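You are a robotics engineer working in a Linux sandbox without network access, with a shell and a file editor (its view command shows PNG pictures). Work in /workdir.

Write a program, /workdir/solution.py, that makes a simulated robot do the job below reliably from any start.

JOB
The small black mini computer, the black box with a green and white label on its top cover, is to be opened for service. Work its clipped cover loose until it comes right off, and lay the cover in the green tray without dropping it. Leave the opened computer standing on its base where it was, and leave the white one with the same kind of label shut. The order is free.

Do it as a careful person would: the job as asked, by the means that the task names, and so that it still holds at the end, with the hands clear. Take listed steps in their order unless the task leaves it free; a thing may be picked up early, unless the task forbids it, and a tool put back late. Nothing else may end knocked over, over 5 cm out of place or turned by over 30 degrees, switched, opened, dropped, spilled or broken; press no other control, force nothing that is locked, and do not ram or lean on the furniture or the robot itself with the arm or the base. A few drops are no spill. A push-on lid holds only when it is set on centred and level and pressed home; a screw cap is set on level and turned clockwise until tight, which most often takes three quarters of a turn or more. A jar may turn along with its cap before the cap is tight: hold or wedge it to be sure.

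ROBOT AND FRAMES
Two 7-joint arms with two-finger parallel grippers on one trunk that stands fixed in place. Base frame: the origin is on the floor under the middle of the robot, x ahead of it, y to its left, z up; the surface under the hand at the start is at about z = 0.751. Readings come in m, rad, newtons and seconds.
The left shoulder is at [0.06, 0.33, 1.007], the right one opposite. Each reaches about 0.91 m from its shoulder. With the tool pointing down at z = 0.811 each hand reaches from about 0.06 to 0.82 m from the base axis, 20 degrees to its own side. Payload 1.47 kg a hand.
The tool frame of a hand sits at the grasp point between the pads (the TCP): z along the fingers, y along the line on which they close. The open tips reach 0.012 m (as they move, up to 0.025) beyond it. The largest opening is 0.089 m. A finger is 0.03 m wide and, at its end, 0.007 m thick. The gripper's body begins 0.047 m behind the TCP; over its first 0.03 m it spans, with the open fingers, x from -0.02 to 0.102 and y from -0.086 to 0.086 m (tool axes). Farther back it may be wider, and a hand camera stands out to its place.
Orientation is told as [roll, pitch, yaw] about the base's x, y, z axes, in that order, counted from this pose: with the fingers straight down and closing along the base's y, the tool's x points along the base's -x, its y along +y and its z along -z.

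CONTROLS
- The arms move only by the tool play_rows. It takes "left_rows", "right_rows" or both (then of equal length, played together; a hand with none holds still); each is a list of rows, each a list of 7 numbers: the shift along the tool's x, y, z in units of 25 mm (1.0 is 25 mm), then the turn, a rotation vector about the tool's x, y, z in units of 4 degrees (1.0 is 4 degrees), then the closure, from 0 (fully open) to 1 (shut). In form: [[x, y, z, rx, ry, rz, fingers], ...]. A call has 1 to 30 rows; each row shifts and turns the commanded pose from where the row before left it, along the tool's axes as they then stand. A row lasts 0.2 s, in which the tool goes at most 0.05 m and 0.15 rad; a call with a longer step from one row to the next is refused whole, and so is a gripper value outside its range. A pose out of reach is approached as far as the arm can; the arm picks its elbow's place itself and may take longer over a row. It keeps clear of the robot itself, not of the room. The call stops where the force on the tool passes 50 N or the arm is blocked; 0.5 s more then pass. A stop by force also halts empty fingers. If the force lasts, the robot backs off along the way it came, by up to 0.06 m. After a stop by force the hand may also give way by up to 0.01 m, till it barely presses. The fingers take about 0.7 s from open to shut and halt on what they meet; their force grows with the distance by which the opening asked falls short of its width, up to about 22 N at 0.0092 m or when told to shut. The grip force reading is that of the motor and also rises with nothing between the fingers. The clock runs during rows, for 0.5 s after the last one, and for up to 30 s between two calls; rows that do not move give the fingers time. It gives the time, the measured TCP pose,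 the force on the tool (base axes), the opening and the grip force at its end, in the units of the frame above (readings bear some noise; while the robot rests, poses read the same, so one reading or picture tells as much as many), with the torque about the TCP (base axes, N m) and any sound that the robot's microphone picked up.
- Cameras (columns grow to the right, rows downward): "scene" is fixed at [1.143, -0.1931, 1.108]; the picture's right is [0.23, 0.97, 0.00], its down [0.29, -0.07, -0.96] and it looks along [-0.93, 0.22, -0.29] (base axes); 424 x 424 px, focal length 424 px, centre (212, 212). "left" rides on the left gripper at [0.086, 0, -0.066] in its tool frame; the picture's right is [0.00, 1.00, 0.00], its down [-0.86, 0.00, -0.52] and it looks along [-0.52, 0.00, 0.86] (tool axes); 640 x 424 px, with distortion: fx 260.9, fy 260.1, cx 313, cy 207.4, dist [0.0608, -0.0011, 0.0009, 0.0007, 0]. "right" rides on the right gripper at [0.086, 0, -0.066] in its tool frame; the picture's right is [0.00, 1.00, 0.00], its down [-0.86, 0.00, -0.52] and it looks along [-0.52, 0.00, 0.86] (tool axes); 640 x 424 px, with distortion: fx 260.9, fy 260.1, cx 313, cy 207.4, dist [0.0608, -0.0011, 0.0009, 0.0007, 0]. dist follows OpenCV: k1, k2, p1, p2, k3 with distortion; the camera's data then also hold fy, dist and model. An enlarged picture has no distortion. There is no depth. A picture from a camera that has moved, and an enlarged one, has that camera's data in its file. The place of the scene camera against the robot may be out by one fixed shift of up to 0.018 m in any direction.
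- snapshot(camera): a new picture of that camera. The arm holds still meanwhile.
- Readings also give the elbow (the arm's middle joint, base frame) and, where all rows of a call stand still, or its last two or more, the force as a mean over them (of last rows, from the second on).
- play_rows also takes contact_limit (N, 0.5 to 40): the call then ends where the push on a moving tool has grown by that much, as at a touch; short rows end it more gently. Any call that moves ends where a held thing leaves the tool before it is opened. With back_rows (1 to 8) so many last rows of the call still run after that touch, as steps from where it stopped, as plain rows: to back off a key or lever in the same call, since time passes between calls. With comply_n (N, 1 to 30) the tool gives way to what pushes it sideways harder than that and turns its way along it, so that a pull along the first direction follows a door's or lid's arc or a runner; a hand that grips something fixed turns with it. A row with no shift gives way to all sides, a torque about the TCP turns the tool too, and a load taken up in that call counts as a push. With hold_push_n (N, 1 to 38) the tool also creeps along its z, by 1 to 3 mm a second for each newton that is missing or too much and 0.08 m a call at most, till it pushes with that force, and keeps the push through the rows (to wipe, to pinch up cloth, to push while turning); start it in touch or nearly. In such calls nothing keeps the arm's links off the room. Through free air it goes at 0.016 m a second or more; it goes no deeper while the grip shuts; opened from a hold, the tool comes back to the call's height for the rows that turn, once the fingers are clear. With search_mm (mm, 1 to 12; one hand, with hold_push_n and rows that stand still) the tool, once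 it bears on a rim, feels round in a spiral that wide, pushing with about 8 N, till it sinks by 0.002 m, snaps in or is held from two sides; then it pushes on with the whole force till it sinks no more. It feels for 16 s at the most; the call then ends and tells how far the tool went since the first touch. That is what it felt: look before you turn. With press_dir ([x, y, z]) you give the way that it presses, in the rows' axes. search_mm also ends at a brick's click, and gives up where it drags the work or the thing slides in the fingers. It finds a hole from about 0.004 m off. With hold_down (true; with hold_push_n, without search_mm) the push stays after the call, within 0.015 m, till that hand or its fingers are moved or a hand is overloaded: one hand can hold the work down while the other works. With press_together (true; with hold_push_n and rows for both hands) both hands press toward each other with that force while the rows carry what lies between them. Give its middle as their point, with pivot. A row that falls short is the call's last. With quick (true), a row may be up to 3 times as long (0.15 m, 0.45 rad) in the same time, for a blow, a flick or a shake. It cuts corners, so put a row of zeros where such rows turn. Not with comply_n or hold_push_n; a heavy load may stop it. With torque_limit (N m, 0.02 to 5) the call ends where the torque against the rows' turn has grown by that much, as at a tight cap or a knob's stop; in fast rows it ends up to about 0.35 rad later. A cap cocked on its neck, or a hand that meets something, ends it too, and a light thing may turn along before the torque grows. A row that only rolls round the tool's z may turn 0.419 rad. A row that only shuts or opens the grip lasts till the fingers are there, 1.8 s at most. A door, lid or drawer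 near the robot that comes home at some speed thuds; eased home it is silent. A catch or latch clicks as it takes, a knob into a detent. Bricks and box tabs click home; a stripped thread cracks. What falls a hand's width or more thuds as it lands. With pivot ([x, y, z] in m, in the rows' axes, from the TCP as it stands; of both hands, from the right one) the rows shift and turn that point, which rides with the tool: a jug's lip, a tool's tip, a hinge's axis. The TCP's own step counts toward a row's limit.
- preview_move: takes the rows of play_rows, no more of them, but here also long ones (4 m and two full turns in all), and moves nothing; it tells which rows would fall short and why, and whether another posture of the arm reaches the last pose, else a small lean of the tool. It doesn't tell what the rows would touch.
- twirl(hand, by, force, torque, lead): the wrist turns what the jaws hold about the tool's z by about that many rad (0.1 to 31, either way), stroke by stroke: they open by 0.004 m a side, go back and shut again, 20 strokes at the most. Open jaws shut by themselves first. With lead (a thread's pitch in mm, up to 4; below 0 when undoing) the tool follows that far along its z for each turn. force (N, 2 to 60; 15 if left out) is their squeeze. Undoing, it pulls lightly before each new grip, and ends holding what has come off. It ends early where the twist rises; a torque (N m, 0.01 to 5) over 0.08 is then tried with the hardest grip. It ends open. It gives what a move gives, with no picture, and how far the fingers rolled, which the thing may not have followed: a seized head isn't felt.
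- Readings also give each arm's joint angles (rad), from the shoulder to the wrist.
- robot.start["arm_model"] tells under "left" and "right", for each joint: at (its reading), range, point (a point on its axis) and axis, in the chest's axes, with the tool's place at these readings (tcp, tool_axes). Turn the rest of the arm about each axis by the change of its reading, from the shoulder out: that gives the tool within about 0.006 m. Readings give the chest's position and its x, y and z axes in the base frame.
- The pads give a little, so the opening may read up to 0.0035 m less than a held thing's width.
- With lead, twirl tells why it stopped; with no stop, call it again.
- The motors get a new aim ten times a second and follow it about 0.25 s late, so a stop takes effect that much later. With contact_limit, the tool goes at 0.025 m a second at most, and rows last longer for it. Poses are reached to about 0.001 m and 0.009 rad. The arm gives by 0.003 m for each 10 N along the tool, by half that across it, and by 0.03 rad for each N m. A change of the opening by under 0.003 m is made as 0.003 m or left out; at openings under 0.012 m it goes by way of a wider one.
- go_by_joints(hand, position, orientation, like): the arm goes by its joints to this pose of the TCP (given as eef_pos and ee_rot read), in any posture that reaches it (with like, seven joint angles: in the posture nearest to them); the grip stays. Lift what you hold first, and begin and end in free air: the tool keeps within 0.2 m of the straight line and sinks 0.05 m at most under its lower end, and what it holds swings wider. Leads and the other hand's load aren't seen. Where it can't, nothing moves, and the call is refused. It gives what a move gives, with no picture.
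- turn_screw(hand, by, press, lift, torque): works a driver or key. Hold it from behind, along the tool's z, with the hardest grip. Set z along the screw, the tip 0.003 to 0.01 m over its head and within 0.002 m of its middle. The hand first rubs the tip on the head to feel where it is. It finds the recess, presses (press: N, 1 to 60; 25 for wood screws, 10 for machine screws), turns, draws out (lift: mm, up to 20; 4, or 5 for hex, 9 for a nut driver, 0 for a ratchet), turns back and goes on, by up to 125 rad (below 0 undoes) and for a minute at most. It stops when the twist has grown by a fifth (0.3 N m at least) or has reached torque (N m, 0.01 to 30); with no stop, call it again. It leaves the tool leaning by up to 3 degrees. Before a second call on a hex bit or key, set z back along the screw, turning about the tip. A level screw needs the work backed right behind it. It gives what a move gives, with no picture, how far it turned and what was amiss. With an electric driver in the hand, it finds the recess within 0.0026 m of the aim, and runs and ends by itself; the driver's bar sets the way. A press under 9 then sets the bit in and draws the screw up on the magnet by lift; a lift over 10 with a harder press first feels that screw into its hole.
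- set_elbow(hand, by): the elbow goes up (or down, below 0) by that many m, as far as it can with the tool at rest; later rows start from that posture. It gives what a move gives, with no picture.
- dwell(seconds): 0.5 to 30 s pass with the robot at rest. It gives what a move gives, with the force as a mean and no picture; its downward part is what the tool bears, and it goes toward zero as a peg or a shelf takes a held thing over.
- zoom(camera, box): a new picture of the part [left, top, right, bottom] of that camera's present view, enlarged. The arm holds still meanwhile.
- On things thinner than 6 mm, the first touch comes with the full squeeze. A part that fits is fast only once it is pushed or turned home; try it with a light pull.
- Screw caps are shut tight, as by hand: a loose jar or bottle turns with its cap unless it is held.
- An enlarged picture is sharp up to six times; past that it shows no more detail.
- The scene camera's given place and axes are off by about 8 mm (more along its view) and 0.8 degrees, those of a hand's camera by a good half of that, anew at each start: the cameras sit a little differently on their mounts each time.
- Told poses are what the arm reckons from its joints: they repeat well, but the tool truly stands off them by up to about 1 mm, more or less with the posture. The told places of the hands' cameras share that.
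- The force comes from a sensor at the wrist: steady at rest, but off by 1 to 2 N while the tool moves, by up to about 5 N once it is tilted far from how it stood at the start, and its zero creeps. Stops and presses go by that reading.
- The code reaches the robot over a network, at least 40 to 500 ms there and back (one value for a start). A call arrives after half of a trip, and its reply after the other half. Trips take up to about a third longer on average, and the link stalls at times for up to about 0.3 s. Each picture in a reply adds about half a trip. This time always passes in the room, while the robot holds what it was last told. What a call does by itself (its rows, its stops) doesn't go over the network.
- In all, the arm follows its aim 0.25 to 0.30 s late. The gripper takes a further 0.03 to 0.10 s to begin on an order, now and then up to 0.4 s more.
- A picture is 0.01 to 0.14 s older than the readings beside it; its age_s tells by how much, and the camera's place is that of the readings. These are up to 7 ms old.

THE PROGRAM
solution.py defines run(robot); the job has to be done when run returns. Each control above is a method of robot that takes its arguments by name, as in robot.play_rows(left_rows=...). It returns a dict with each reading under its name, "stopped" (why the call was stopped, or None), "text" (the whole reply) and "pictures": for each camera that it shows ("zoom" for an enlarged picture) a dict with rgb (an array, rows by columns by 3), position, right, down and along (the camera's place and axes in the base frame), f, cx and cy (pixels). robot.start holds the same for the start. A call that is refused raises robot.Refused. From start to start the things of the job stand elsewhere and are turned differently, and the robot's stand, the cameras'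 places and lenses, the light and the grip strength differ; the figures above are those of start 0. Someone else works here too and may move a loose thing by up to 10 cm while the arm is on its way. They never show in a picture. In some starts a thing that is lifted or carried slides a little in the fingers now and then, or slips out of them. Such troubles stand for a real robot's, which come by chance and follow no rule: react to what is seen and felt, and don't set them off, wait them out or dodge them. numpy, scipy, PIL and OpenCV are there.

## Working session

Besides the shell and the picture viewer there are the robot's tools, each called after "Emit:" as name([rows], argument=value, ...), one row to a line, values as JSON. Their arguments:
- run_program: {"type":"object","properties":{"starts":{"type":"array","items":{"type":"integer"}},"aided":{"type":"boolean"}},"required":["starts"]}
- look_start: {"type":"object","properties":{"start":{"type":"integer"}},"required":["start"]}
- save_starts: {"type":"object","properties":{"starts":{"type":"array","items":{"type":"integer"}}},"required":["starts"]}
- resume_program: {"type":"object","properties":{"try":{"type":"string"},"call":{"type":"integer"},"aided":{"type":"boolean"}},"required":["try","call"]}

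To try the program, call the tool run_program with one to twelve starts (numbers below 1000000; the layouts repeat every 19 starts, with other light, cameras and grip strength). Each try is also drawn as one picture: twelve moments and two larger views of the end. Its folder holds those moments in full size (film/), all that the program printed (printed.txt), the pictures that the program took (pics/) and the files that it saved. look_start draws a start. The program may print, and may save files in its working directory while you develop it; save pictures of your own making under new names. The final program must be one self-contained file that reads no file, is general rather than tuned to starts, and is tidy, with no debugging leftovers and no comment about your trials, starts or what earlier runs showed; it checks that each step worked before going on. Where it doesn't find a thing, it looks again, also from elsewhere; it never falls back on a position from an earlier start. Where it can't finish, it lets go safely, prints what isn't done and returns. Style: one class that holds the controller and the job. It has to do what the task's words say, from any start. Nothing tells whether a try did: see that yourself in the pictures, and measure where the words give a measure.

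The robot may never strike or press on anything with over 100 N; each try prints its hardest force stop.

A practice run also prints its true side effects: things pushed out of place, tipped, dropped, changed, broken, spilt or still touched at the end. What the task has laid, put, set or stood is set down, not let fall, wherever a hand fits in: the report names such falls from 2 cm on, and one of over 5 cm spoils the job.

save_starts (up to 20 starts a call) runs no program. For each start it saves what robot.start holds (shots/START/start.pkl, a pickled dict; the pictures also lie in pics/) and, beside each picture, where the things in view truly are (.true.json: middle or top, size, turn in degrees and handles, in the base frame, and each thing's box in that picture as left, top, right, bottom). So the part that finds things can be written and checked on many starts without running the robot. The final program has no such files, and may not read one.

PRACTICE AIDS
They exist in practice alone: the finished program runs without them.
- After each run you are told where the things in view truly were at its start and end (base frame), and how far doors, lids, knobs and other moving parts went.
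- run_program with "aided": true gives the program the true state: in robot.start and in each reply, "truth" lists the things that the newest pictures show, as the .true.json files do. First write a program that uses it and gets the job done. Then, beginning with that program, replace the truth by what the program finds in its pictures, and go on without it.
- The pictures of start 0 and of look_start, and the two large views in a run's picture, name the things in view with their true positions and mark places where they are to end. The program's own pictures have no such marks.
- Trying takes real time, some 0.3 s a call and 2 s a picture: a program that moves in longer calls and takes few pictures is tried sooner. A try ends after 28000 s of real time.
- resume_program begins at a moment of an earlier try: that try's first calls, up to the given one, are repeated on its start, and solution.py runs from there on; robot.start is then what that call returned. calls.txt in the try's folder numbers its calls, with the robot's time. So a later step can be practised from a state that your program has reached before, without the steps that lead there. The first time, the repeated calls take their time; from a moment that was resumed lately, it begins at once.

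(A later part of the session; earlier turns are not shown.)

Emit:
run_program(starts=[1,2,3,4,5,6,7,8], aided=true)

```text
start 1: the program ran to its end; ended at 166 s after 90 calls; force stops 0; side effects: none; picture: runs/017_start1/film.png
truly, at the start (base frame, m): black mini computer middle [0.632, 0.17, 0.762], turned 0.0 degrees; black computer lid middle [0.632, 0.17, 0.774], turned 0.0 degrees; green dice tray top [0.476, -0.23, 0.753], turned 32.0 degrees; water can cap middle [0.472, 0.401, 0.926], turned 21.0 degrees; bench dust brush middle [0.615, -0.2, 0.766], turned 90.0 degrees; spare backup plate middle [0.686, -0.159, 0.755], turned 0.0 degrees; spare backup plate middle [0.686, -0.111, 0.755], turned 4.0 degrees; spare washer middle [0.679, -0.234, 0.754], turned 51.0 degrees; water can middle [0.472, 0.401, 0.841], turned 21.0 degrees; grey plate tray middle [0.71, -0.135, 0.757], turned 0.0 degrees; spare washer middle [0.71, -0.234, 0.754], turned 68.0 degrees; spare washer middle [0.679, -0.266, 0.754], turned 0.0 degrees; spare backup plate middle [0.734, -0.159, 0.755], turned 2.0 degrees; yellow washer tray middle [0.71, -0.25, 0.757], turned 0.0 degrees; spare washer middle [0.71, -0.266, 0.754], turned 17.0 degrees; spare washer middle [0.741, -0.234, 0.754], turned 85.0 degrees
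truly, at the end (base frame, m): black mini computer middle [0.632, 0.17, 0.762], turned 0.0 degrees; black computer lid middle [0.476, -0.227, 0.757], turned -54.0 degrees; green dice tray top [0.476, -0.23, 0.753], turned 32.0 degrees; node power button middle [0.654, 0.008, 0.771], slid to -0.0 (shut 0.0, open 0.001); spare backup plate middle [0.686, -0.111, 0.755], turned 4.0 degrees; grey plate tray middle [0.71, -0.135, 0.757], turned 0.0 degrees; grey node computer middle [0.713, 0.058, 0.772], turned -2.0 degrees; white computer lid middle [0.58, 0.077, 0.774], turned 3.0 degrees; spare backup plate middle [0.686, -0.159, 0.755], turned 0.0 degrees; white mini computer middle [0.58, 0.077, 0.762], turned 3.0 degrees; bench dust brush middle [0.615, -0.2, 0.766], turned 90.0 degrees; spare backup plate middle [0.734, -0.159, 0.755], turned 2.0 degrees; bare miner board fan middle [0.593, 0.263, 0.779], turned to 0.0 degrees (shut 0.0, open 360.0); green stick miner middle [0.554, 0.161, 0.759], turned 0.0 degrees; bare miner board middle [0.614, 0.263, 0.769], turned 13.0 degrees; cased miner fan middle [0.689, 0.306, 0.784], turned to 0.0 degrees (shut 0.0, open 360.0)
truly, parts that move: bare miner board fan turns from 0 (shut) to 360 (open) degrees: 0 at the start, 0 to 0 on the way, 0 at the end; cased miner fan turns from 0 (shut) to 360 (open) degrees: 0 at the start, 0 to 0 on the way, 0 at the end; node power button slides from 0 (shut) to 1 (open) mm: -0 at the start, -0 to -0 on the way, -0 at the end; miner board reset button slides from 0 (shut) to 0 (open) mm: -0 at the start, -0 to -0 on the way, -0 at the end; miner board page button slides from 0 (shut) to 0 (open) mm: -0 at the start, -0 to -0 on the way, -0 at the end
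scenario 1 ('drop', 'lift', 'left', 1, 0.6, 'left')
Trouble with 'take the cover off': the left hand did not get there: injected slip
Done: the cover lies in the tray and the opened computer stands in its place.

start 2: the program ran to its end; ended at 207 s after 121 calls; force stops 4, the hardest at 50 N; side effects: none; picture: runs/017_start2/film.png
truly, at the start (base frame, m): black mini computer middle [0.632, 0.17, 0.762], turned 0.0 degrees; black computer lid middle [0.632, 0.17, 0.774], turned 0.0 degrees; green dice tray top [0.476, -0.162, 0.753], turned -9.0 degrees; water can cap middle [0.472, 0.401, 0.926], turned 21.0 degrees; green dice tray middle [0.476, -0.162, 0.765], turned -99.0 degrees; bench dust brush middle [0.615, -0.2, 0.766], turned 90.0 degrees; red server memory card middle [0.538, 0.075, 0.755], turned -87.0 degrees; white computer lid middle [0.58, 0.077, 0.774], turned 3.0 degrees; water can middle [0.472, 0.401, 0.841], turned 21.0 degrees; node power button middle [0.654, 0.008, 0.771], slid to -0.0 (shut 0.0, open 0.001); white mini computer middle [0.58, 0.077, 0.762], turned 3.0 degrees; spare backup plate middle [0.686, -0.111, 0.755], turned 4.0 degrees; spare backup plate middle [0.686, -0.159, 0.755], turned 0.0 degrees; small heat-tinted plate middle [0.527, 0.226, 0.753], turned -30.0 degrees; green stick miner middle [0.554, 0.161, 0.759], turned 0.0 degrees; blued backup plate middle [0.544, 0.266, 0.753], turned 8.0 degrees
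truly, at the end (base frame, m): black mini computer middle [0.631, 0.168, 0.762], turned 40.0 degrees; black computer lid middle [0.474, -0.16, 0.757], turned -49.0 degrees; green dice tray top [0.477, -0.162, 0.753], turned -9.0 degrees; node power button middle [0.654, 0.008, 0.771], slid to -0.0 (shut 0.0, open 0.001); bare miner board fan middle [0.593, 0.263, 0.779], turned to 0.0 degrees (shut 0.0, open 360.0); white computer lid middle [0.58, 0.077, 0.774], turned 3.0 degrees; water can cap middle [0.472, 0.401, 0.926], turned 21.0 degrees; green stick miner middle [0.554, 0.161, 0.759], turned 0.0 degrees; bare miner board middle [0.614, 0.263, 0.769], turned 13.0 degrees; miner board reset button middle [0.635, 0.261, 0.759], slid to -0.0 (shut 0.0, open 0.0); miner board page button middle [0.643, 0.263, 0.759], slid to -0.0 (shut 0.0, open 0.0); spare backup plate middle [0.686, -0.111, 0.755], turned 4.0 degrees; grey node computer middle [0.713, 0.058, 0.772], turned -2.0 degrees; white mini computer middle [0.58, 0.077, 0.762], turned 3.0 degrees; grey plate tray middle [0.71, -0.135, 0.757], turned 0.0 degrees; small heat-tinted plate middle [0.527, 0.226, 0.753], turned -30.0 degrees
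truly, parts that move: node power button slides from 0 (shut) to 1 (open) mm: -0 at the start, -0 to -0 on the way, -0 at the end; bare miner board fan turns from 0 (shut) to 360 (open) degrees: 0 at the start, 0 to 0 on the way, 0 at the end; cased miner fan turns from 0 (shut) to 360 (open) degrees: 0 at the start, 0 to 0 on the way, 0 at the end; miner board reset button slides from 0 (shut) to 0 (open) mm: -0 at the start, -0 to -0 on the way, -0 at the end; miner board page button slides from 0 (shut) to 0 (open) mm: -0 at the start, -0 to -0 on the way, -0 at the end
scenario 2 ('drop', 'clamp', 'left', 1, 0.6, 'left')
Trouble with 'take the cover off': the left hand did not get there: injected slip
Trouble with 'set the computer back': the left hand did not get there: stopped in row 4 (left hand): the force on the tool passed its limit at 50 N (the readings are from after the stop); the commanded pose is now the measured one
Trouble with 'set the computer back': the left hand did not get there: stopped in row 4 (left hand): the held thing left the tool; the commanded pose is now the measured one
Trouble with 'set the computer back': the left hand did not get there: stopped in row 4 (left hand): the force on the tool passed its limit at 50 N (the readings are from after the stop); the commanded pose is now the measured one
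Trouble with 'set the computer back': the left hand did not get there: stopped in row 3 (left hand): the force on the tool passed its limit at 50 N (the readings are from after the stop); the commanded pose is now the measured one
Trouble with 'set the computer back': the left hand did not get there: stopped in row 4 (left hand): the held thing left the tool; the commanded pose is now the measured one
Trouble with 'set the computer back': the left hand did not get there: stopped in row 4 (left hand): the force on the tool passed its limit at 50 N (the readings are from after the stop); the commanded pose is now the measured one
Trouble with 'set the computer back': the left hand did not get there: stopped in row 5 (left hand): the held thing left the tool; the commanded pose is now the measured one
Not done: set the computer back; clear the hands

start 3: the program ran to its end; ended at 216 s after 116 calls; force stops 0; side effects: black computer was pushed out of place; black computer/cap was dropped, not set down; picture: runs/017_start3/film.png
truly, at the start (base frame, m): black mini computer middle [0.683, 0.219, 0.762], turned 0.0 degrees; black computer lid middle [0.683, 0.219, 0.774], turned 0.0 degrees; green dice tray top [0.53, -0.148, 0.753], turned -136.0 degrees; water can cap middle [0.523, 0.451, 0.926], turned 21.0 degrees; green dice tray middle [0.53, -0.148, 0.765], turned 134.0 degrees; water can middle [0.523, 0.451, 0.841], turned 21.0 degrees; bench dust brush middle [0.665, -0.15, 0.766], turned 90.0 degrees; small heat-tinted plate middle [0.577, 0.276, 0.753], turned -30.0 degrees; green stick miner middle [0.604, 0.211, 0.759], turned 0.0 degrees; white computer lid middle [0.63, 0.127, 0.774], turned 3.0 degrees; blued backup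 plate middle [0.594, 0.315, 0.753], turned 8.0 degrees; bare miner board fan middle [0.643, 0.313, 0.779], turned to 0.0 degrees (shut 0.0, open 360.0); square blank backup plate middle [0.592, 0.356, 0.753], turned 8.0 degrees; white mini computer middle [0.63, 0.127, 0.762], turned 3.0 degrees; bare miner board middle [0.664, 0.313, 0.769], turned 13.0 degrees; spare backup plate middle [0.736, -0.109, 0.755], turned 0.0 degrees
truly, at the end (base frame, m): black mini computer middle [0.789, -0.295, 0.762], turned 26.0 degrees; black computer lid middle [0.598, 0.05, 0.755], turned 13.0 degrees; green dice tray top [0.53, -0.148, 0.753], turned -136.0 degrees; white computer lid middle [0.632, 0.13, 0.774], turned 3.0 degrees; node power button middle [0.704, 0.058, 0.771], slid to -0.0 (shut 0.0, open 0.001); white mini computer middle [0.632, 0.13, 0.762], turned 3.0 degrees; spare washer middle [0.76, -0.216, 0.754], turned 17.0 degrees; spare washer middle [0.791, -0.216, 0.754], turned 34.0 degrees; yellow washer tray middle [0.76, -0.2, 0.757], turned 0.0 degrees; spare washer middle [0.791, -0.184, 0.754], turned 85.0 degrees; green stick miner middle [0.604, 0.211, 0.759], turned 0.0 degrees; grey node computer middle [0.763, 0.107, 0.772], turned -2.0 degrees; bench dust brush middle [0.665, -0.15, 0.766], turned 90.0 degrees; spare backup plate middle [0.736, -0.061, 0.755], turned 4.0 degrees; automatic centre punch middle [0.867, -0.145, 0.758], turned 0.0 degrees; spare backup plate middle [0.784, -0.109, 0.755], turned 2.0 degrees
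truly, parts that move: bare miner board fan turns from 0 (shut) to 360 (open) degrees: 0 at the start, 0 to 0 on the way, 0 at the end; cased miner fan turns from 0 (shut) to 360 (open) degrees: 0 at the start, 0 to 0 on the way, 0 at the end; miner board reset button slides from 0 (shut) to 0 (open) mm: -0 at the start, -0 to -0 on the way, -0 at the end; miner board page button slides from 0 (shut) to 0 (open) mm: -0 at the start, -0 to -0 on the way, -0 at the end; node power button slides from 0 (shut) to 1 (open) mm: -0 at the start, -0 to -0 on the way, -0 at the end
scenario 3 ('drop', 'make_way', 'left', 1, 0.5, 'left')
Trouble with 'lay the cover in the tray': the left hand did not get there: injected slip
Trouble with 'lay the cover in the tray': the fingers missed the cover
Trouble with 'lay the cover in the tray': the fingers missed the cover
Trouble with 'lay the cover in the tray': the fingers missed the cover
Trouble with 'lay the cover in the tray': the fingers missed the cover
Trouble with 'lay the cover in the tray': the fingers missed the cover
Trouble with 'lay the cover in the tray': the fingers missed the cover
Trouble with 'lay the cover in the tray': the fingers missed the cover
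Not done: lay the cover in the tray; set the computer back; clear the hands

start 4: the program ran to its end; ended at 164 s after 90 calls; force stops 0; side effects: none; picture: runs/017_start4/film.png
truly, at the start (base frame, m): black mini computer middle [0.583, 0.169, 0.762], turned 0.0 degrees; black computer lid middle [0.583, 0.169, 0.774], turned 0.0 degrees; green dice tray top [0.422, -0.161, 0.753], turned 159.0 degrees; water can cap middle [0.423, 0.401, 0.926], turned 21.0 degrees; water can middle [0.423, 0.401, 0.841], turned 21.0 degrees; green dice tray middle [0.422, -0.161, 0.765], turned 69.0 degrees; bare miner board fan middle [0.543, 0.263, 0.779], turned to 0.0 degrees (shut 0.0, open 360.0); small heat-tinted plate middle [0.477, 0.226, 0.753], turned -30.0 degrees; blued backup plate middle [0.494, 0.265, 0.753], turned 8.0 degrees; square blank backup plate middle [0.492, 0.306, 0.753], turned 8.0 degrees; bare miner board middle [0.564, 0.263, 0.769], turned 13.0 degrees; bench dust brush middle [0.565, -0.2, 0.766], turned 90.0 degrees; green stick miner middle [0.504, 0.161, 0.759], turned 0.0 degrees; black server memory card middle [0.54, 0.169, 0.755], turned -90.0 degrees; white chip card middle [0.538, 0.352, 0.751], turned 9.0 degrees; cased miner fan middle [0.639, 0.305, 0.784], turned to 0.0 degrees (shut 0.0, open 360.0)
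truly, at the end (base frame, m): black mini computer middle [0.581, 0.17, 0.762], turned 1.0 degrees; black computer lid middle [0.421, -0.16, 0.757], turned -54.0 degrees; green dice tray top [0.422, -0.161, 0.753], turned 159.0 degrees; node power button middle [0.604, 0.008, 0.771], slid to -0.0 (shut 0.0, open 0.001); spare backup plate middle [0.636, -0.111, 0.755], turned 4.0 degrees; grey node computer middle [0.663, 0.057, 0.772], turned -2.0 degrees; grey plate tray middle [0.66, -0.135, 0.757], turned 0.0 degrees; white computer lid middle [0.53, 0.077, 0.774], turned 3.0 degrees; spare backup plate middle [0.636, -0.159, 0.755], turned 0.0 degrees; white mini computer middle [0.53, 0.077, 0.762], turned 3.0 degrees; spare backup plate middle [0.684, -0.159, 0.755], turned 2.0 degrees; bench dust brush middle [0.565, -0.2, 0.766], turned 90.0 degrees; bare miner board fan middle [0.543, 0.263, 0.779], turned to 0.0 degrees (shut 0.0, open 360.0); green stick miner middle [0.504, 0.161, 0.759], turned 0.0 degrees; bare miner board middle [0.564, 0.263, 0.769], turned 13.0 degrees; cased miner fan middle [0.639, 0.305, 0.784], turned to 0.0 degrees (shut 0.0, open 360.0)
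truly, parts that move: bare miner board fan turns from 0 (shut) to 360 (open) degrees: 0 at the start, 0 to 0 on the way, 0 at the end; cased miner fan turns from 0 (shut) to 360 (open) degrees: 0 at the start, 0 to 0 on the way, 0 at the end; node power button slides from 0 (shut) to 1 (open) mm: -0 at the start, -0 to -0 on the way, -0 at the end; miner board reset button slides from 0 (shut) to 0 (open) mm: -0 at the start, -0 to -0 on the way, -0 at the end; miner board page button slides from 0 (shut) to 0 (open) mm: -0 at the start, -0 to -0 on the way, -0 at the end
scenario 4 ('drop', 'make_way', 'right', 1, 0.2, 'right')
Trouble with 'lay the cover in the tray': the right hand did not get there: injected slip
Trouble with 'set the computer back': the right hand did not get there: out of reach
Trouble with 'set the computer back': the right hand did not get there: out of reach
Trouble with 'set the computer back': the left hand did not get there: out of reach
Done: the cover lies in the tray and the opened computer stands in its place.

start 5: the program ran to its end; ended at 205 s after 95 calls; force stops 0; side effects: none; picture: runs/017_start5/film.png
truly, at the start (base frame, m): black mini computer middle [0.632, 0.22, 0.762], turned 0.0 degrees; black computer lid middle [0.632, 0.22, 0.774], turned 0.0 degrees; green dice tray top [0.479, -0.155, 0.753], turned 117.0 degrees; bench dust brush middle [0.615, -0.15, 0.766], turned 90.0 degrees; water can cap middle [0.472, 0.451, 0.926], turned 21.0 degrees; green dice tray middle [0.479, -0.155, 0.765], turned 27.0 degrees; spare backup plate middle [0.686, -0.109, 0.755], turned 0.0 degrees; spare washer middle [0.679, -0.184, 0.754], turned 51.0 degrees; spare backup plate middle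 [0.686, -0.061, 0.755], turned 4.0 degrees; grey plate tray middle [0.71, -0.085, 0.757], turned 0.0 degrees; spare washer middle [0.679, -0.216, 0.754], turned 0.0 degrees; spare washer middle [0.71, -0.184, 0.754], turned 68.0 degrees; small heat-tinted plate middle [0.527, 0.276, 0.753], turned -30.0 degrees; yellow washer tray middle [0.71, -0.2, 0.757], turned 0.0 degrees; spare backup plate middle [0.734, -0.109, 0.755], turned 2.0 degrees; water can middle [0.472, 0.451, 0.841], turned 21.0 degrees
truly, at the end (base frame, m): black mini computer middle [0.63, 0.22, 0.762], turned 0.0 degrees; black computer lid middle [0.484, -0.164, 0.757], turned -50.0 degrees; node power button middle [0.654, 0.058, 0.771], slid to -0.0 (shut 0.0, open 0.001); spare backup plate middle [0.686, -0.061, 0.755], turned 4.0 degrees; grey plate tray middle [0.71, -0.085, 0.757], turned 0.0 degrees; grey node computer middle [0.713, 0.108, 0.772], turned -2.0 degrees; spare backup plate middle [0.686, -0.109, 0.755], turned 0.0 degrees; white computer lid middle [0.58, 0.127, 0.774], turned 3.0 degrees; spare backup plate middle [0.734, -0.109, 0.755], turned 2.0 degrees; white mini computer middle [0.58, 0.127, 0.762], turned 3.0 degrees; bench dust brush middle [0.615, -0.15, 0.766], turned 90.0 degrees; bare miner board fan middle [0.593, 0.313, 0.779], turned to 0.0 degrees (shut 0.0, open 360.0); green stick miner middle [0.554, 0.211, 0.759], turned 0.0 degrees; bare miner board middle [0.614, 0.313, 0.769], turned 13.0 degrees; steel punching block middle [0.82, -0.07, 0.761], turned 0.0 degrees; spare washer middle [0.679, -0.184, 0.754], turned 51.0 degrees
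truly, parts that move: bare miner board fan turns from 0 (shut) to 360 (open) degrees: 0 at the start, 0 to 0 on the way, 0 at the end; cased miner fan turns from 0 (shut) to 360 (open) degrees: 0 at the start, 0 to 0 on the way, 0 at the end; node power button slides from 0 (shut) to 1 (open) mm: -0 at the start, -0 to -0 on the way, -0 at the end; miner board reset button slides from 0 (shut) to 0 (open) mm: -0 at the start, -0 to -0 on the way, -0 at the end; miner board page button slides from 0 (shut) to 0 (open) mm: -0 at the start, -0 to -0 on the way, -0 at the end
scenario 5 ('drop', 'set_base_back set_down', 'left', 1, 0.5, 'left')
Trouble with 'set the computer back': the left hand did not get there: injected slip
Done: the cover lies in the tray and the opened computer stands in its place.

start 6: the program ran to its end; ended at 132 s after 77 calls; force stops 0; side effects: none; picture: runs/017_start6/film.png
truly, at the start (base frame, m): black mini computer middle [0.632, 0.12, 0.762], turned 0.0 degrees; black computer lid middle [0.632, 0.12, 0.774], turned 0.0 degrees; green dice tray top [0.472, -0.229, 0.753], turned 19.0 degrees; water can cap middle [0.472, 0.351, 0.926], turned 21.0 degrees; bench dust brush middle [0.615, -0.25, 0.766], turned 90.0 degrees; green dice tray middle [0.472, -0.229, 0.765], turned -71.0 degrees; spare backup plate middle [0.686, -0.161, 0.755], turned 4.0 degrees; spare backup plate middle [0.686, -0.209, 0.755], turned 0.0 degrees; grey plate tray middle [0.71, -0.185, 0.757], turned 0.0 degrees; node power button middle [0.654, -0.042, 0.771], slid to -0.0 (shut 0.0, open 0.001); water can middle [0.472, 0.351, 0.841], turned 21.0 degrees; spare washer middle [0.679, -0.284, 0.754], turned 51.0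 degrees; spare backup plate middle [0.734, -0.209, 0.755], turned 2.0 degrees; spare washer middle [0.679, -0.316, 0.754], turned 0.0 degrees; spare washer middle [0.71, -0.284, 0.754], turned 68.0 degrees; yellow washer tray middle [0.71, -0.3, 0.757], turned 0.0 degrees
truly, at the end (base frame, m): black mini computer middle [0.633, 0.119, 0.762], turned 0.0 degrees; black computer lid middle [0.471, -0.227, 0.757], turned -53.0 degrees; node power button middle [0.654, -0.042, 0.771], slid to -0.0 (shut 0.0, open 0.001); spare backup plate middle [0.686, -0.161, 0.755], turned 4.0 degrees; white computer lid middle [0.58, 0.027, 0.774], turned 3.0 degrees; grey node computer middle [0.713, 0.008, 0.772], turned -2.0 degrees; white mini computer middle [0.58, 0.027, 0.762], turned 3.0 degrees; grey plate tray middle [0.71, -0.185, 0.757], turned 0.0 degrees; bench dust brush middle [0.615, -0.25, 0.766], turned 90.0 degrees; black server memory card middle [0.591, 0.119, 0.755], turned -90.0 degrees; bare miner board fan middle [0.593, 0.213, 0.779], turned to 0.0 degrees (shut 0.0, open 360.0); green stick miner middle [0.554, 0.111, 0.759], turned 0.0 degrees; bare miner board middle [0.614, 0.213, 0.769], turned 13.0 degrees; cased miner fan middle [0.689, 0.256, 0.784], turned to 0.0 degrees (shut 0.0, open 360.0); small heat-tinted plate middle [0.527, 0.176, 0.753], turned -30.0 degrees; green dice tray middle [0.472, -0.23, 0.765], turned -71.0 degrees
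truly, parts that move: node power button slides from 0 (shut) to 1 (open) mm: -0 at the start, -0 to -0 on the way, -0 at the end; bare miner board fan turns from 0 (shut) to 360 (open) degrees: 0 at the start, 0 to 0 on the way, 0 at the end; cased miner fan turns from 0 (shut) to 360 (open) degrees: 0 at the start, 0 to 0 on the way, 0 at the end; miner board reset button slides from 0 (shut) to 0 (open) mm: -0 at the start, -0 to -0 on the way, -0 at the end; miner board page button slides from 0 (shut) to 0 (open) mm: -0 at the start, -0 to -0 on the way, -0 at the end
scenario 6 ('slide', 'cover', 0.007, 0.003, 7)
Done: the cover lies in the tray and the opened computer stands in its place.

start 7: the program ran to its end; ended at 200 s after 95 calls; force stops 0; side effects: none; picture: runs/017_start7/film.png
truly, at the start (base frame, m): black mini computer middle [0.682, 0.17, 0.762], turned 0.0 degrees; black computer lid middle [0.682, 0.17, 0.774], turned 0.0 degrees; green dice tray top [0.536, -0.21, 0.753], turned 96.0 degrees; water can cap middle [0.522, 0.401, 0.926], turned 21.0 degrees; green dice tray middle [0.536, -0.21, 0.765], turned 6.0 degrees; water can middle [0.522, 0.401, 0.841], turned 21.0 degrees; bench dust brush middle [0.665, -0.2, 0.766], turned 90.0 degrees; small heat-tinted plate middle [0.577, 0.226, 0.753], turned -30.0 degrees; blued backup plate middle [0.594, 0.266, 0.753], turned 8.0 degrees; green stick miner middle [0.604, 0.161, 0.759], turned 0.0 degrees; square blank backup plate middle [0.592, 0.306, 0.753], turned 8.0 degrees; bare miner board fan middle [0.643, 0.263, 0.779], turned to 0.0 degrees (shut 0.0, open 360.0); bare miner board middle [0.664, 0.264, 0.769], turned 13.0 degrees; white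 computer lid middle [0.63, 0.077, 0.774], turned 3.0 degrees; spare backup plate middle [0.736, -0.159, 0.755], turned 0.0 degrees; spare backup plate middle [0.736, -0.111, 0.755], turned 4.0 degrees
truly, at the end (base frame, m): black mini computer middle [0.682, 0.17, 0.762], turned 0.0 degrees; black computer lid middle [0.536, -0.209, 0.757], turned -49.0 degrees; green dice tray top [0.536, -0.21, 0.753], turned 96.0 degrees; node power button middle [0.704, 0.009, 0.771], slid to -0.0 (shut 0.0, open 0.001); spare backup plate middle [0.736, -0.111, 0.755], turned 4.0 degrees; grey plate tray middle [0.76, -0.135, 0.757], turned 0.0 degrees; spare backup plate middle [0.736, -0.159, 0.755], turned 0.0 degrees; grey node computer middle [0.763, 0.058, 0.772], turned -2.0 degrees; white computer lid middle [0.63, 0.077, 0.774], turned 3.0 degrees; white mini computer middle [0.63, 0.077, 0.762], turned 3.0 degrees; bench dust brush middle [0.665, -0.2, 0.766], turned 90.0 degrees; bare miner board fan middle [0.643, 0.263, 0.779], turned to 0.0 degrees (shut 0.0, open 360.0); green stick miner middle [0.604, 0.161, 0.759], turned 0.0 degrees; bare miner board middle [0.664, 0.264, 0.769], turned 13.0 degrees; cased miner fan middle [0.739, 0.306, 0.784], turned to 0.0 degrees (shut 0.0, open 360.0); steel punching block middle [0.87, -0.12, 0.761], turned 0.0 degrees
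truly, parts that move: bare miner board fan turns from 0 (shut) to 360 (open) degrees: 0 at the start, 0 to 0 on the way, 0 at the end; cased miner fan turns from 0 (shut) to 360 (open) degrees: 0 at the start, 0 to 0 on the way, 0 at the end; miner board reset button slides from 0 (shut) to 0 (open) mm: -0 at the start, -0 to -0 on the way, -0 at the end; miner board page button slides from 0 (shut) to 0 (open) mm: -0 at the start, -0 to -0 on the way, -0 at the end; node power button slides from 0 (shut) to 1 (open) mm: -0 at the start, -0 to -0 on the way, -0 at the end
scenario 7 ('belief', (0.07, -0.07))
Done: the cover lies in the tray and the opened computer stands in its place.

start 8: the program ran to its end; ended at 172 s after 85 calls; force stops 0; side effects: none; picture: runs/017_start8/film.png
truly, at the start (base frame, m): black mini computer middle [0.632, 0.22, 0.762], turned 0.0 degrees; black computer lid middle [0.632, 0.22, 0.774], turned 0.0 degrees; green dice tray top [0.499, -0.178, 0.753], turned 176.0 degrees; water can cap middle [0.472, 0.451, 0.926], turned 21.0 degrees; water can middle [0.472, 0.451, 0.841], turned 21.0 degrees; green dice tray middle [0.499, -0.178, 0.765], turned 86.0 degrees; bare miner board fan middle [0.593, 0.313, 0.779], turned to 0.0 degrees (shut 0.0, open 360.0); bench dust brush middle [0.615, -0.15, 0.766], turned 90.0 degrees; small heat-tinted plate middle [0.527, 0.276, 0.753], turned -30.0 degrees; blued backup plate middle [0.544, 0.316, 0.753], turned 8.0 degrees; square blank backup plate middle [0.542, 0.356, 0.753], turned 8.0 degrees; bare miner board middle [0.614, 0.313, 0.769], turned 13.0 degrees; green stick miner middle [0.554, 0.211, 0.759], turned 0.0 degrees; white chip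 card middle [0.588, 0.402, 0.751], turned 9.0 degrees; red server memory card middle [0.538, 0.125, 0.755], turned -87.0 degrees; white computer lid middle [0.58, 0.127, 0.774], turned 3.0 degrees
truly, at the end (base frame, m): black mini computer middle [0.632, 0.218, 0.762], turned 0.0 degrees; black computer lid middle [0.498, -0.177, 0.757], turned -49.0 degrees; green dice tray top [0.499, -0.178, 0.753], turned 176.0 degrees; node power button middle [0.654, 0.058, 0.771], slid to -0.0 (shut 0.0, open 0.001); spare backup plate middle [0.686, -0.061, 0.755], turned 4.0 degrees; grey plate tray middle [0.71, -0.085, 0.757], turned 0.0 degrees; spare backup plate middle [0.686, -0.109, 0.755], turned 0.0 degrees; grey node computer middle [0.713, 0.108, 0.772], turned -2.0 degrees; white computer lid middle [0.58, 0.127, 0.774], turned 3.0 degrees; spare backup plate middle [0.734, -0.109, 0.755], turned 2.0 degrees; white mini computer middle [0.58, 0.127, 0.762], turned 3.0 degrees; bench dust brush middle [0.615, -0.15, 0.766], turned 90.0 degrees; bare miner board fan middle [0.593, 0.313, 0.779], turned to 0.0 degrees (shut 0.0, open 360.0); green stick miner middle [0.554, 0.211, 0.759], turned 0.0 degrees; bare miner board middle [0.614, 0.313, 0.769], turned 13.0 degrees; steel punching block middle [0.82, -0.07, 0.761], turned 0.0 degrees
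truly, parts that move: bare miner board fan turns from 0 (shut) to 360 (open) degrees: 0 at the start, 0 to 0 on the way, 0 at the end; node power button slides from 0 (shut) to 1 (open) mm: -0 at the start, -0 to -0 on the way, -0 at the end; cased miner fan turns from 0 (shut) to 360 (open) degrees: 0 at the start, 0 to 0 on the way, 0 at the end; miner board reset button slides from 0 (shut) to 0 (open) mm: -0 at the start, -0 to -0 on the way, -0 at the end; miner board page button slides from 0 (shut) to 0 (open) mm: -0 at the start, -0 to -0 on the way, -0 at the end
scenario 8 ('belief', None)
Done: the cover lies in the tray and the opened computer stands in its place.
```

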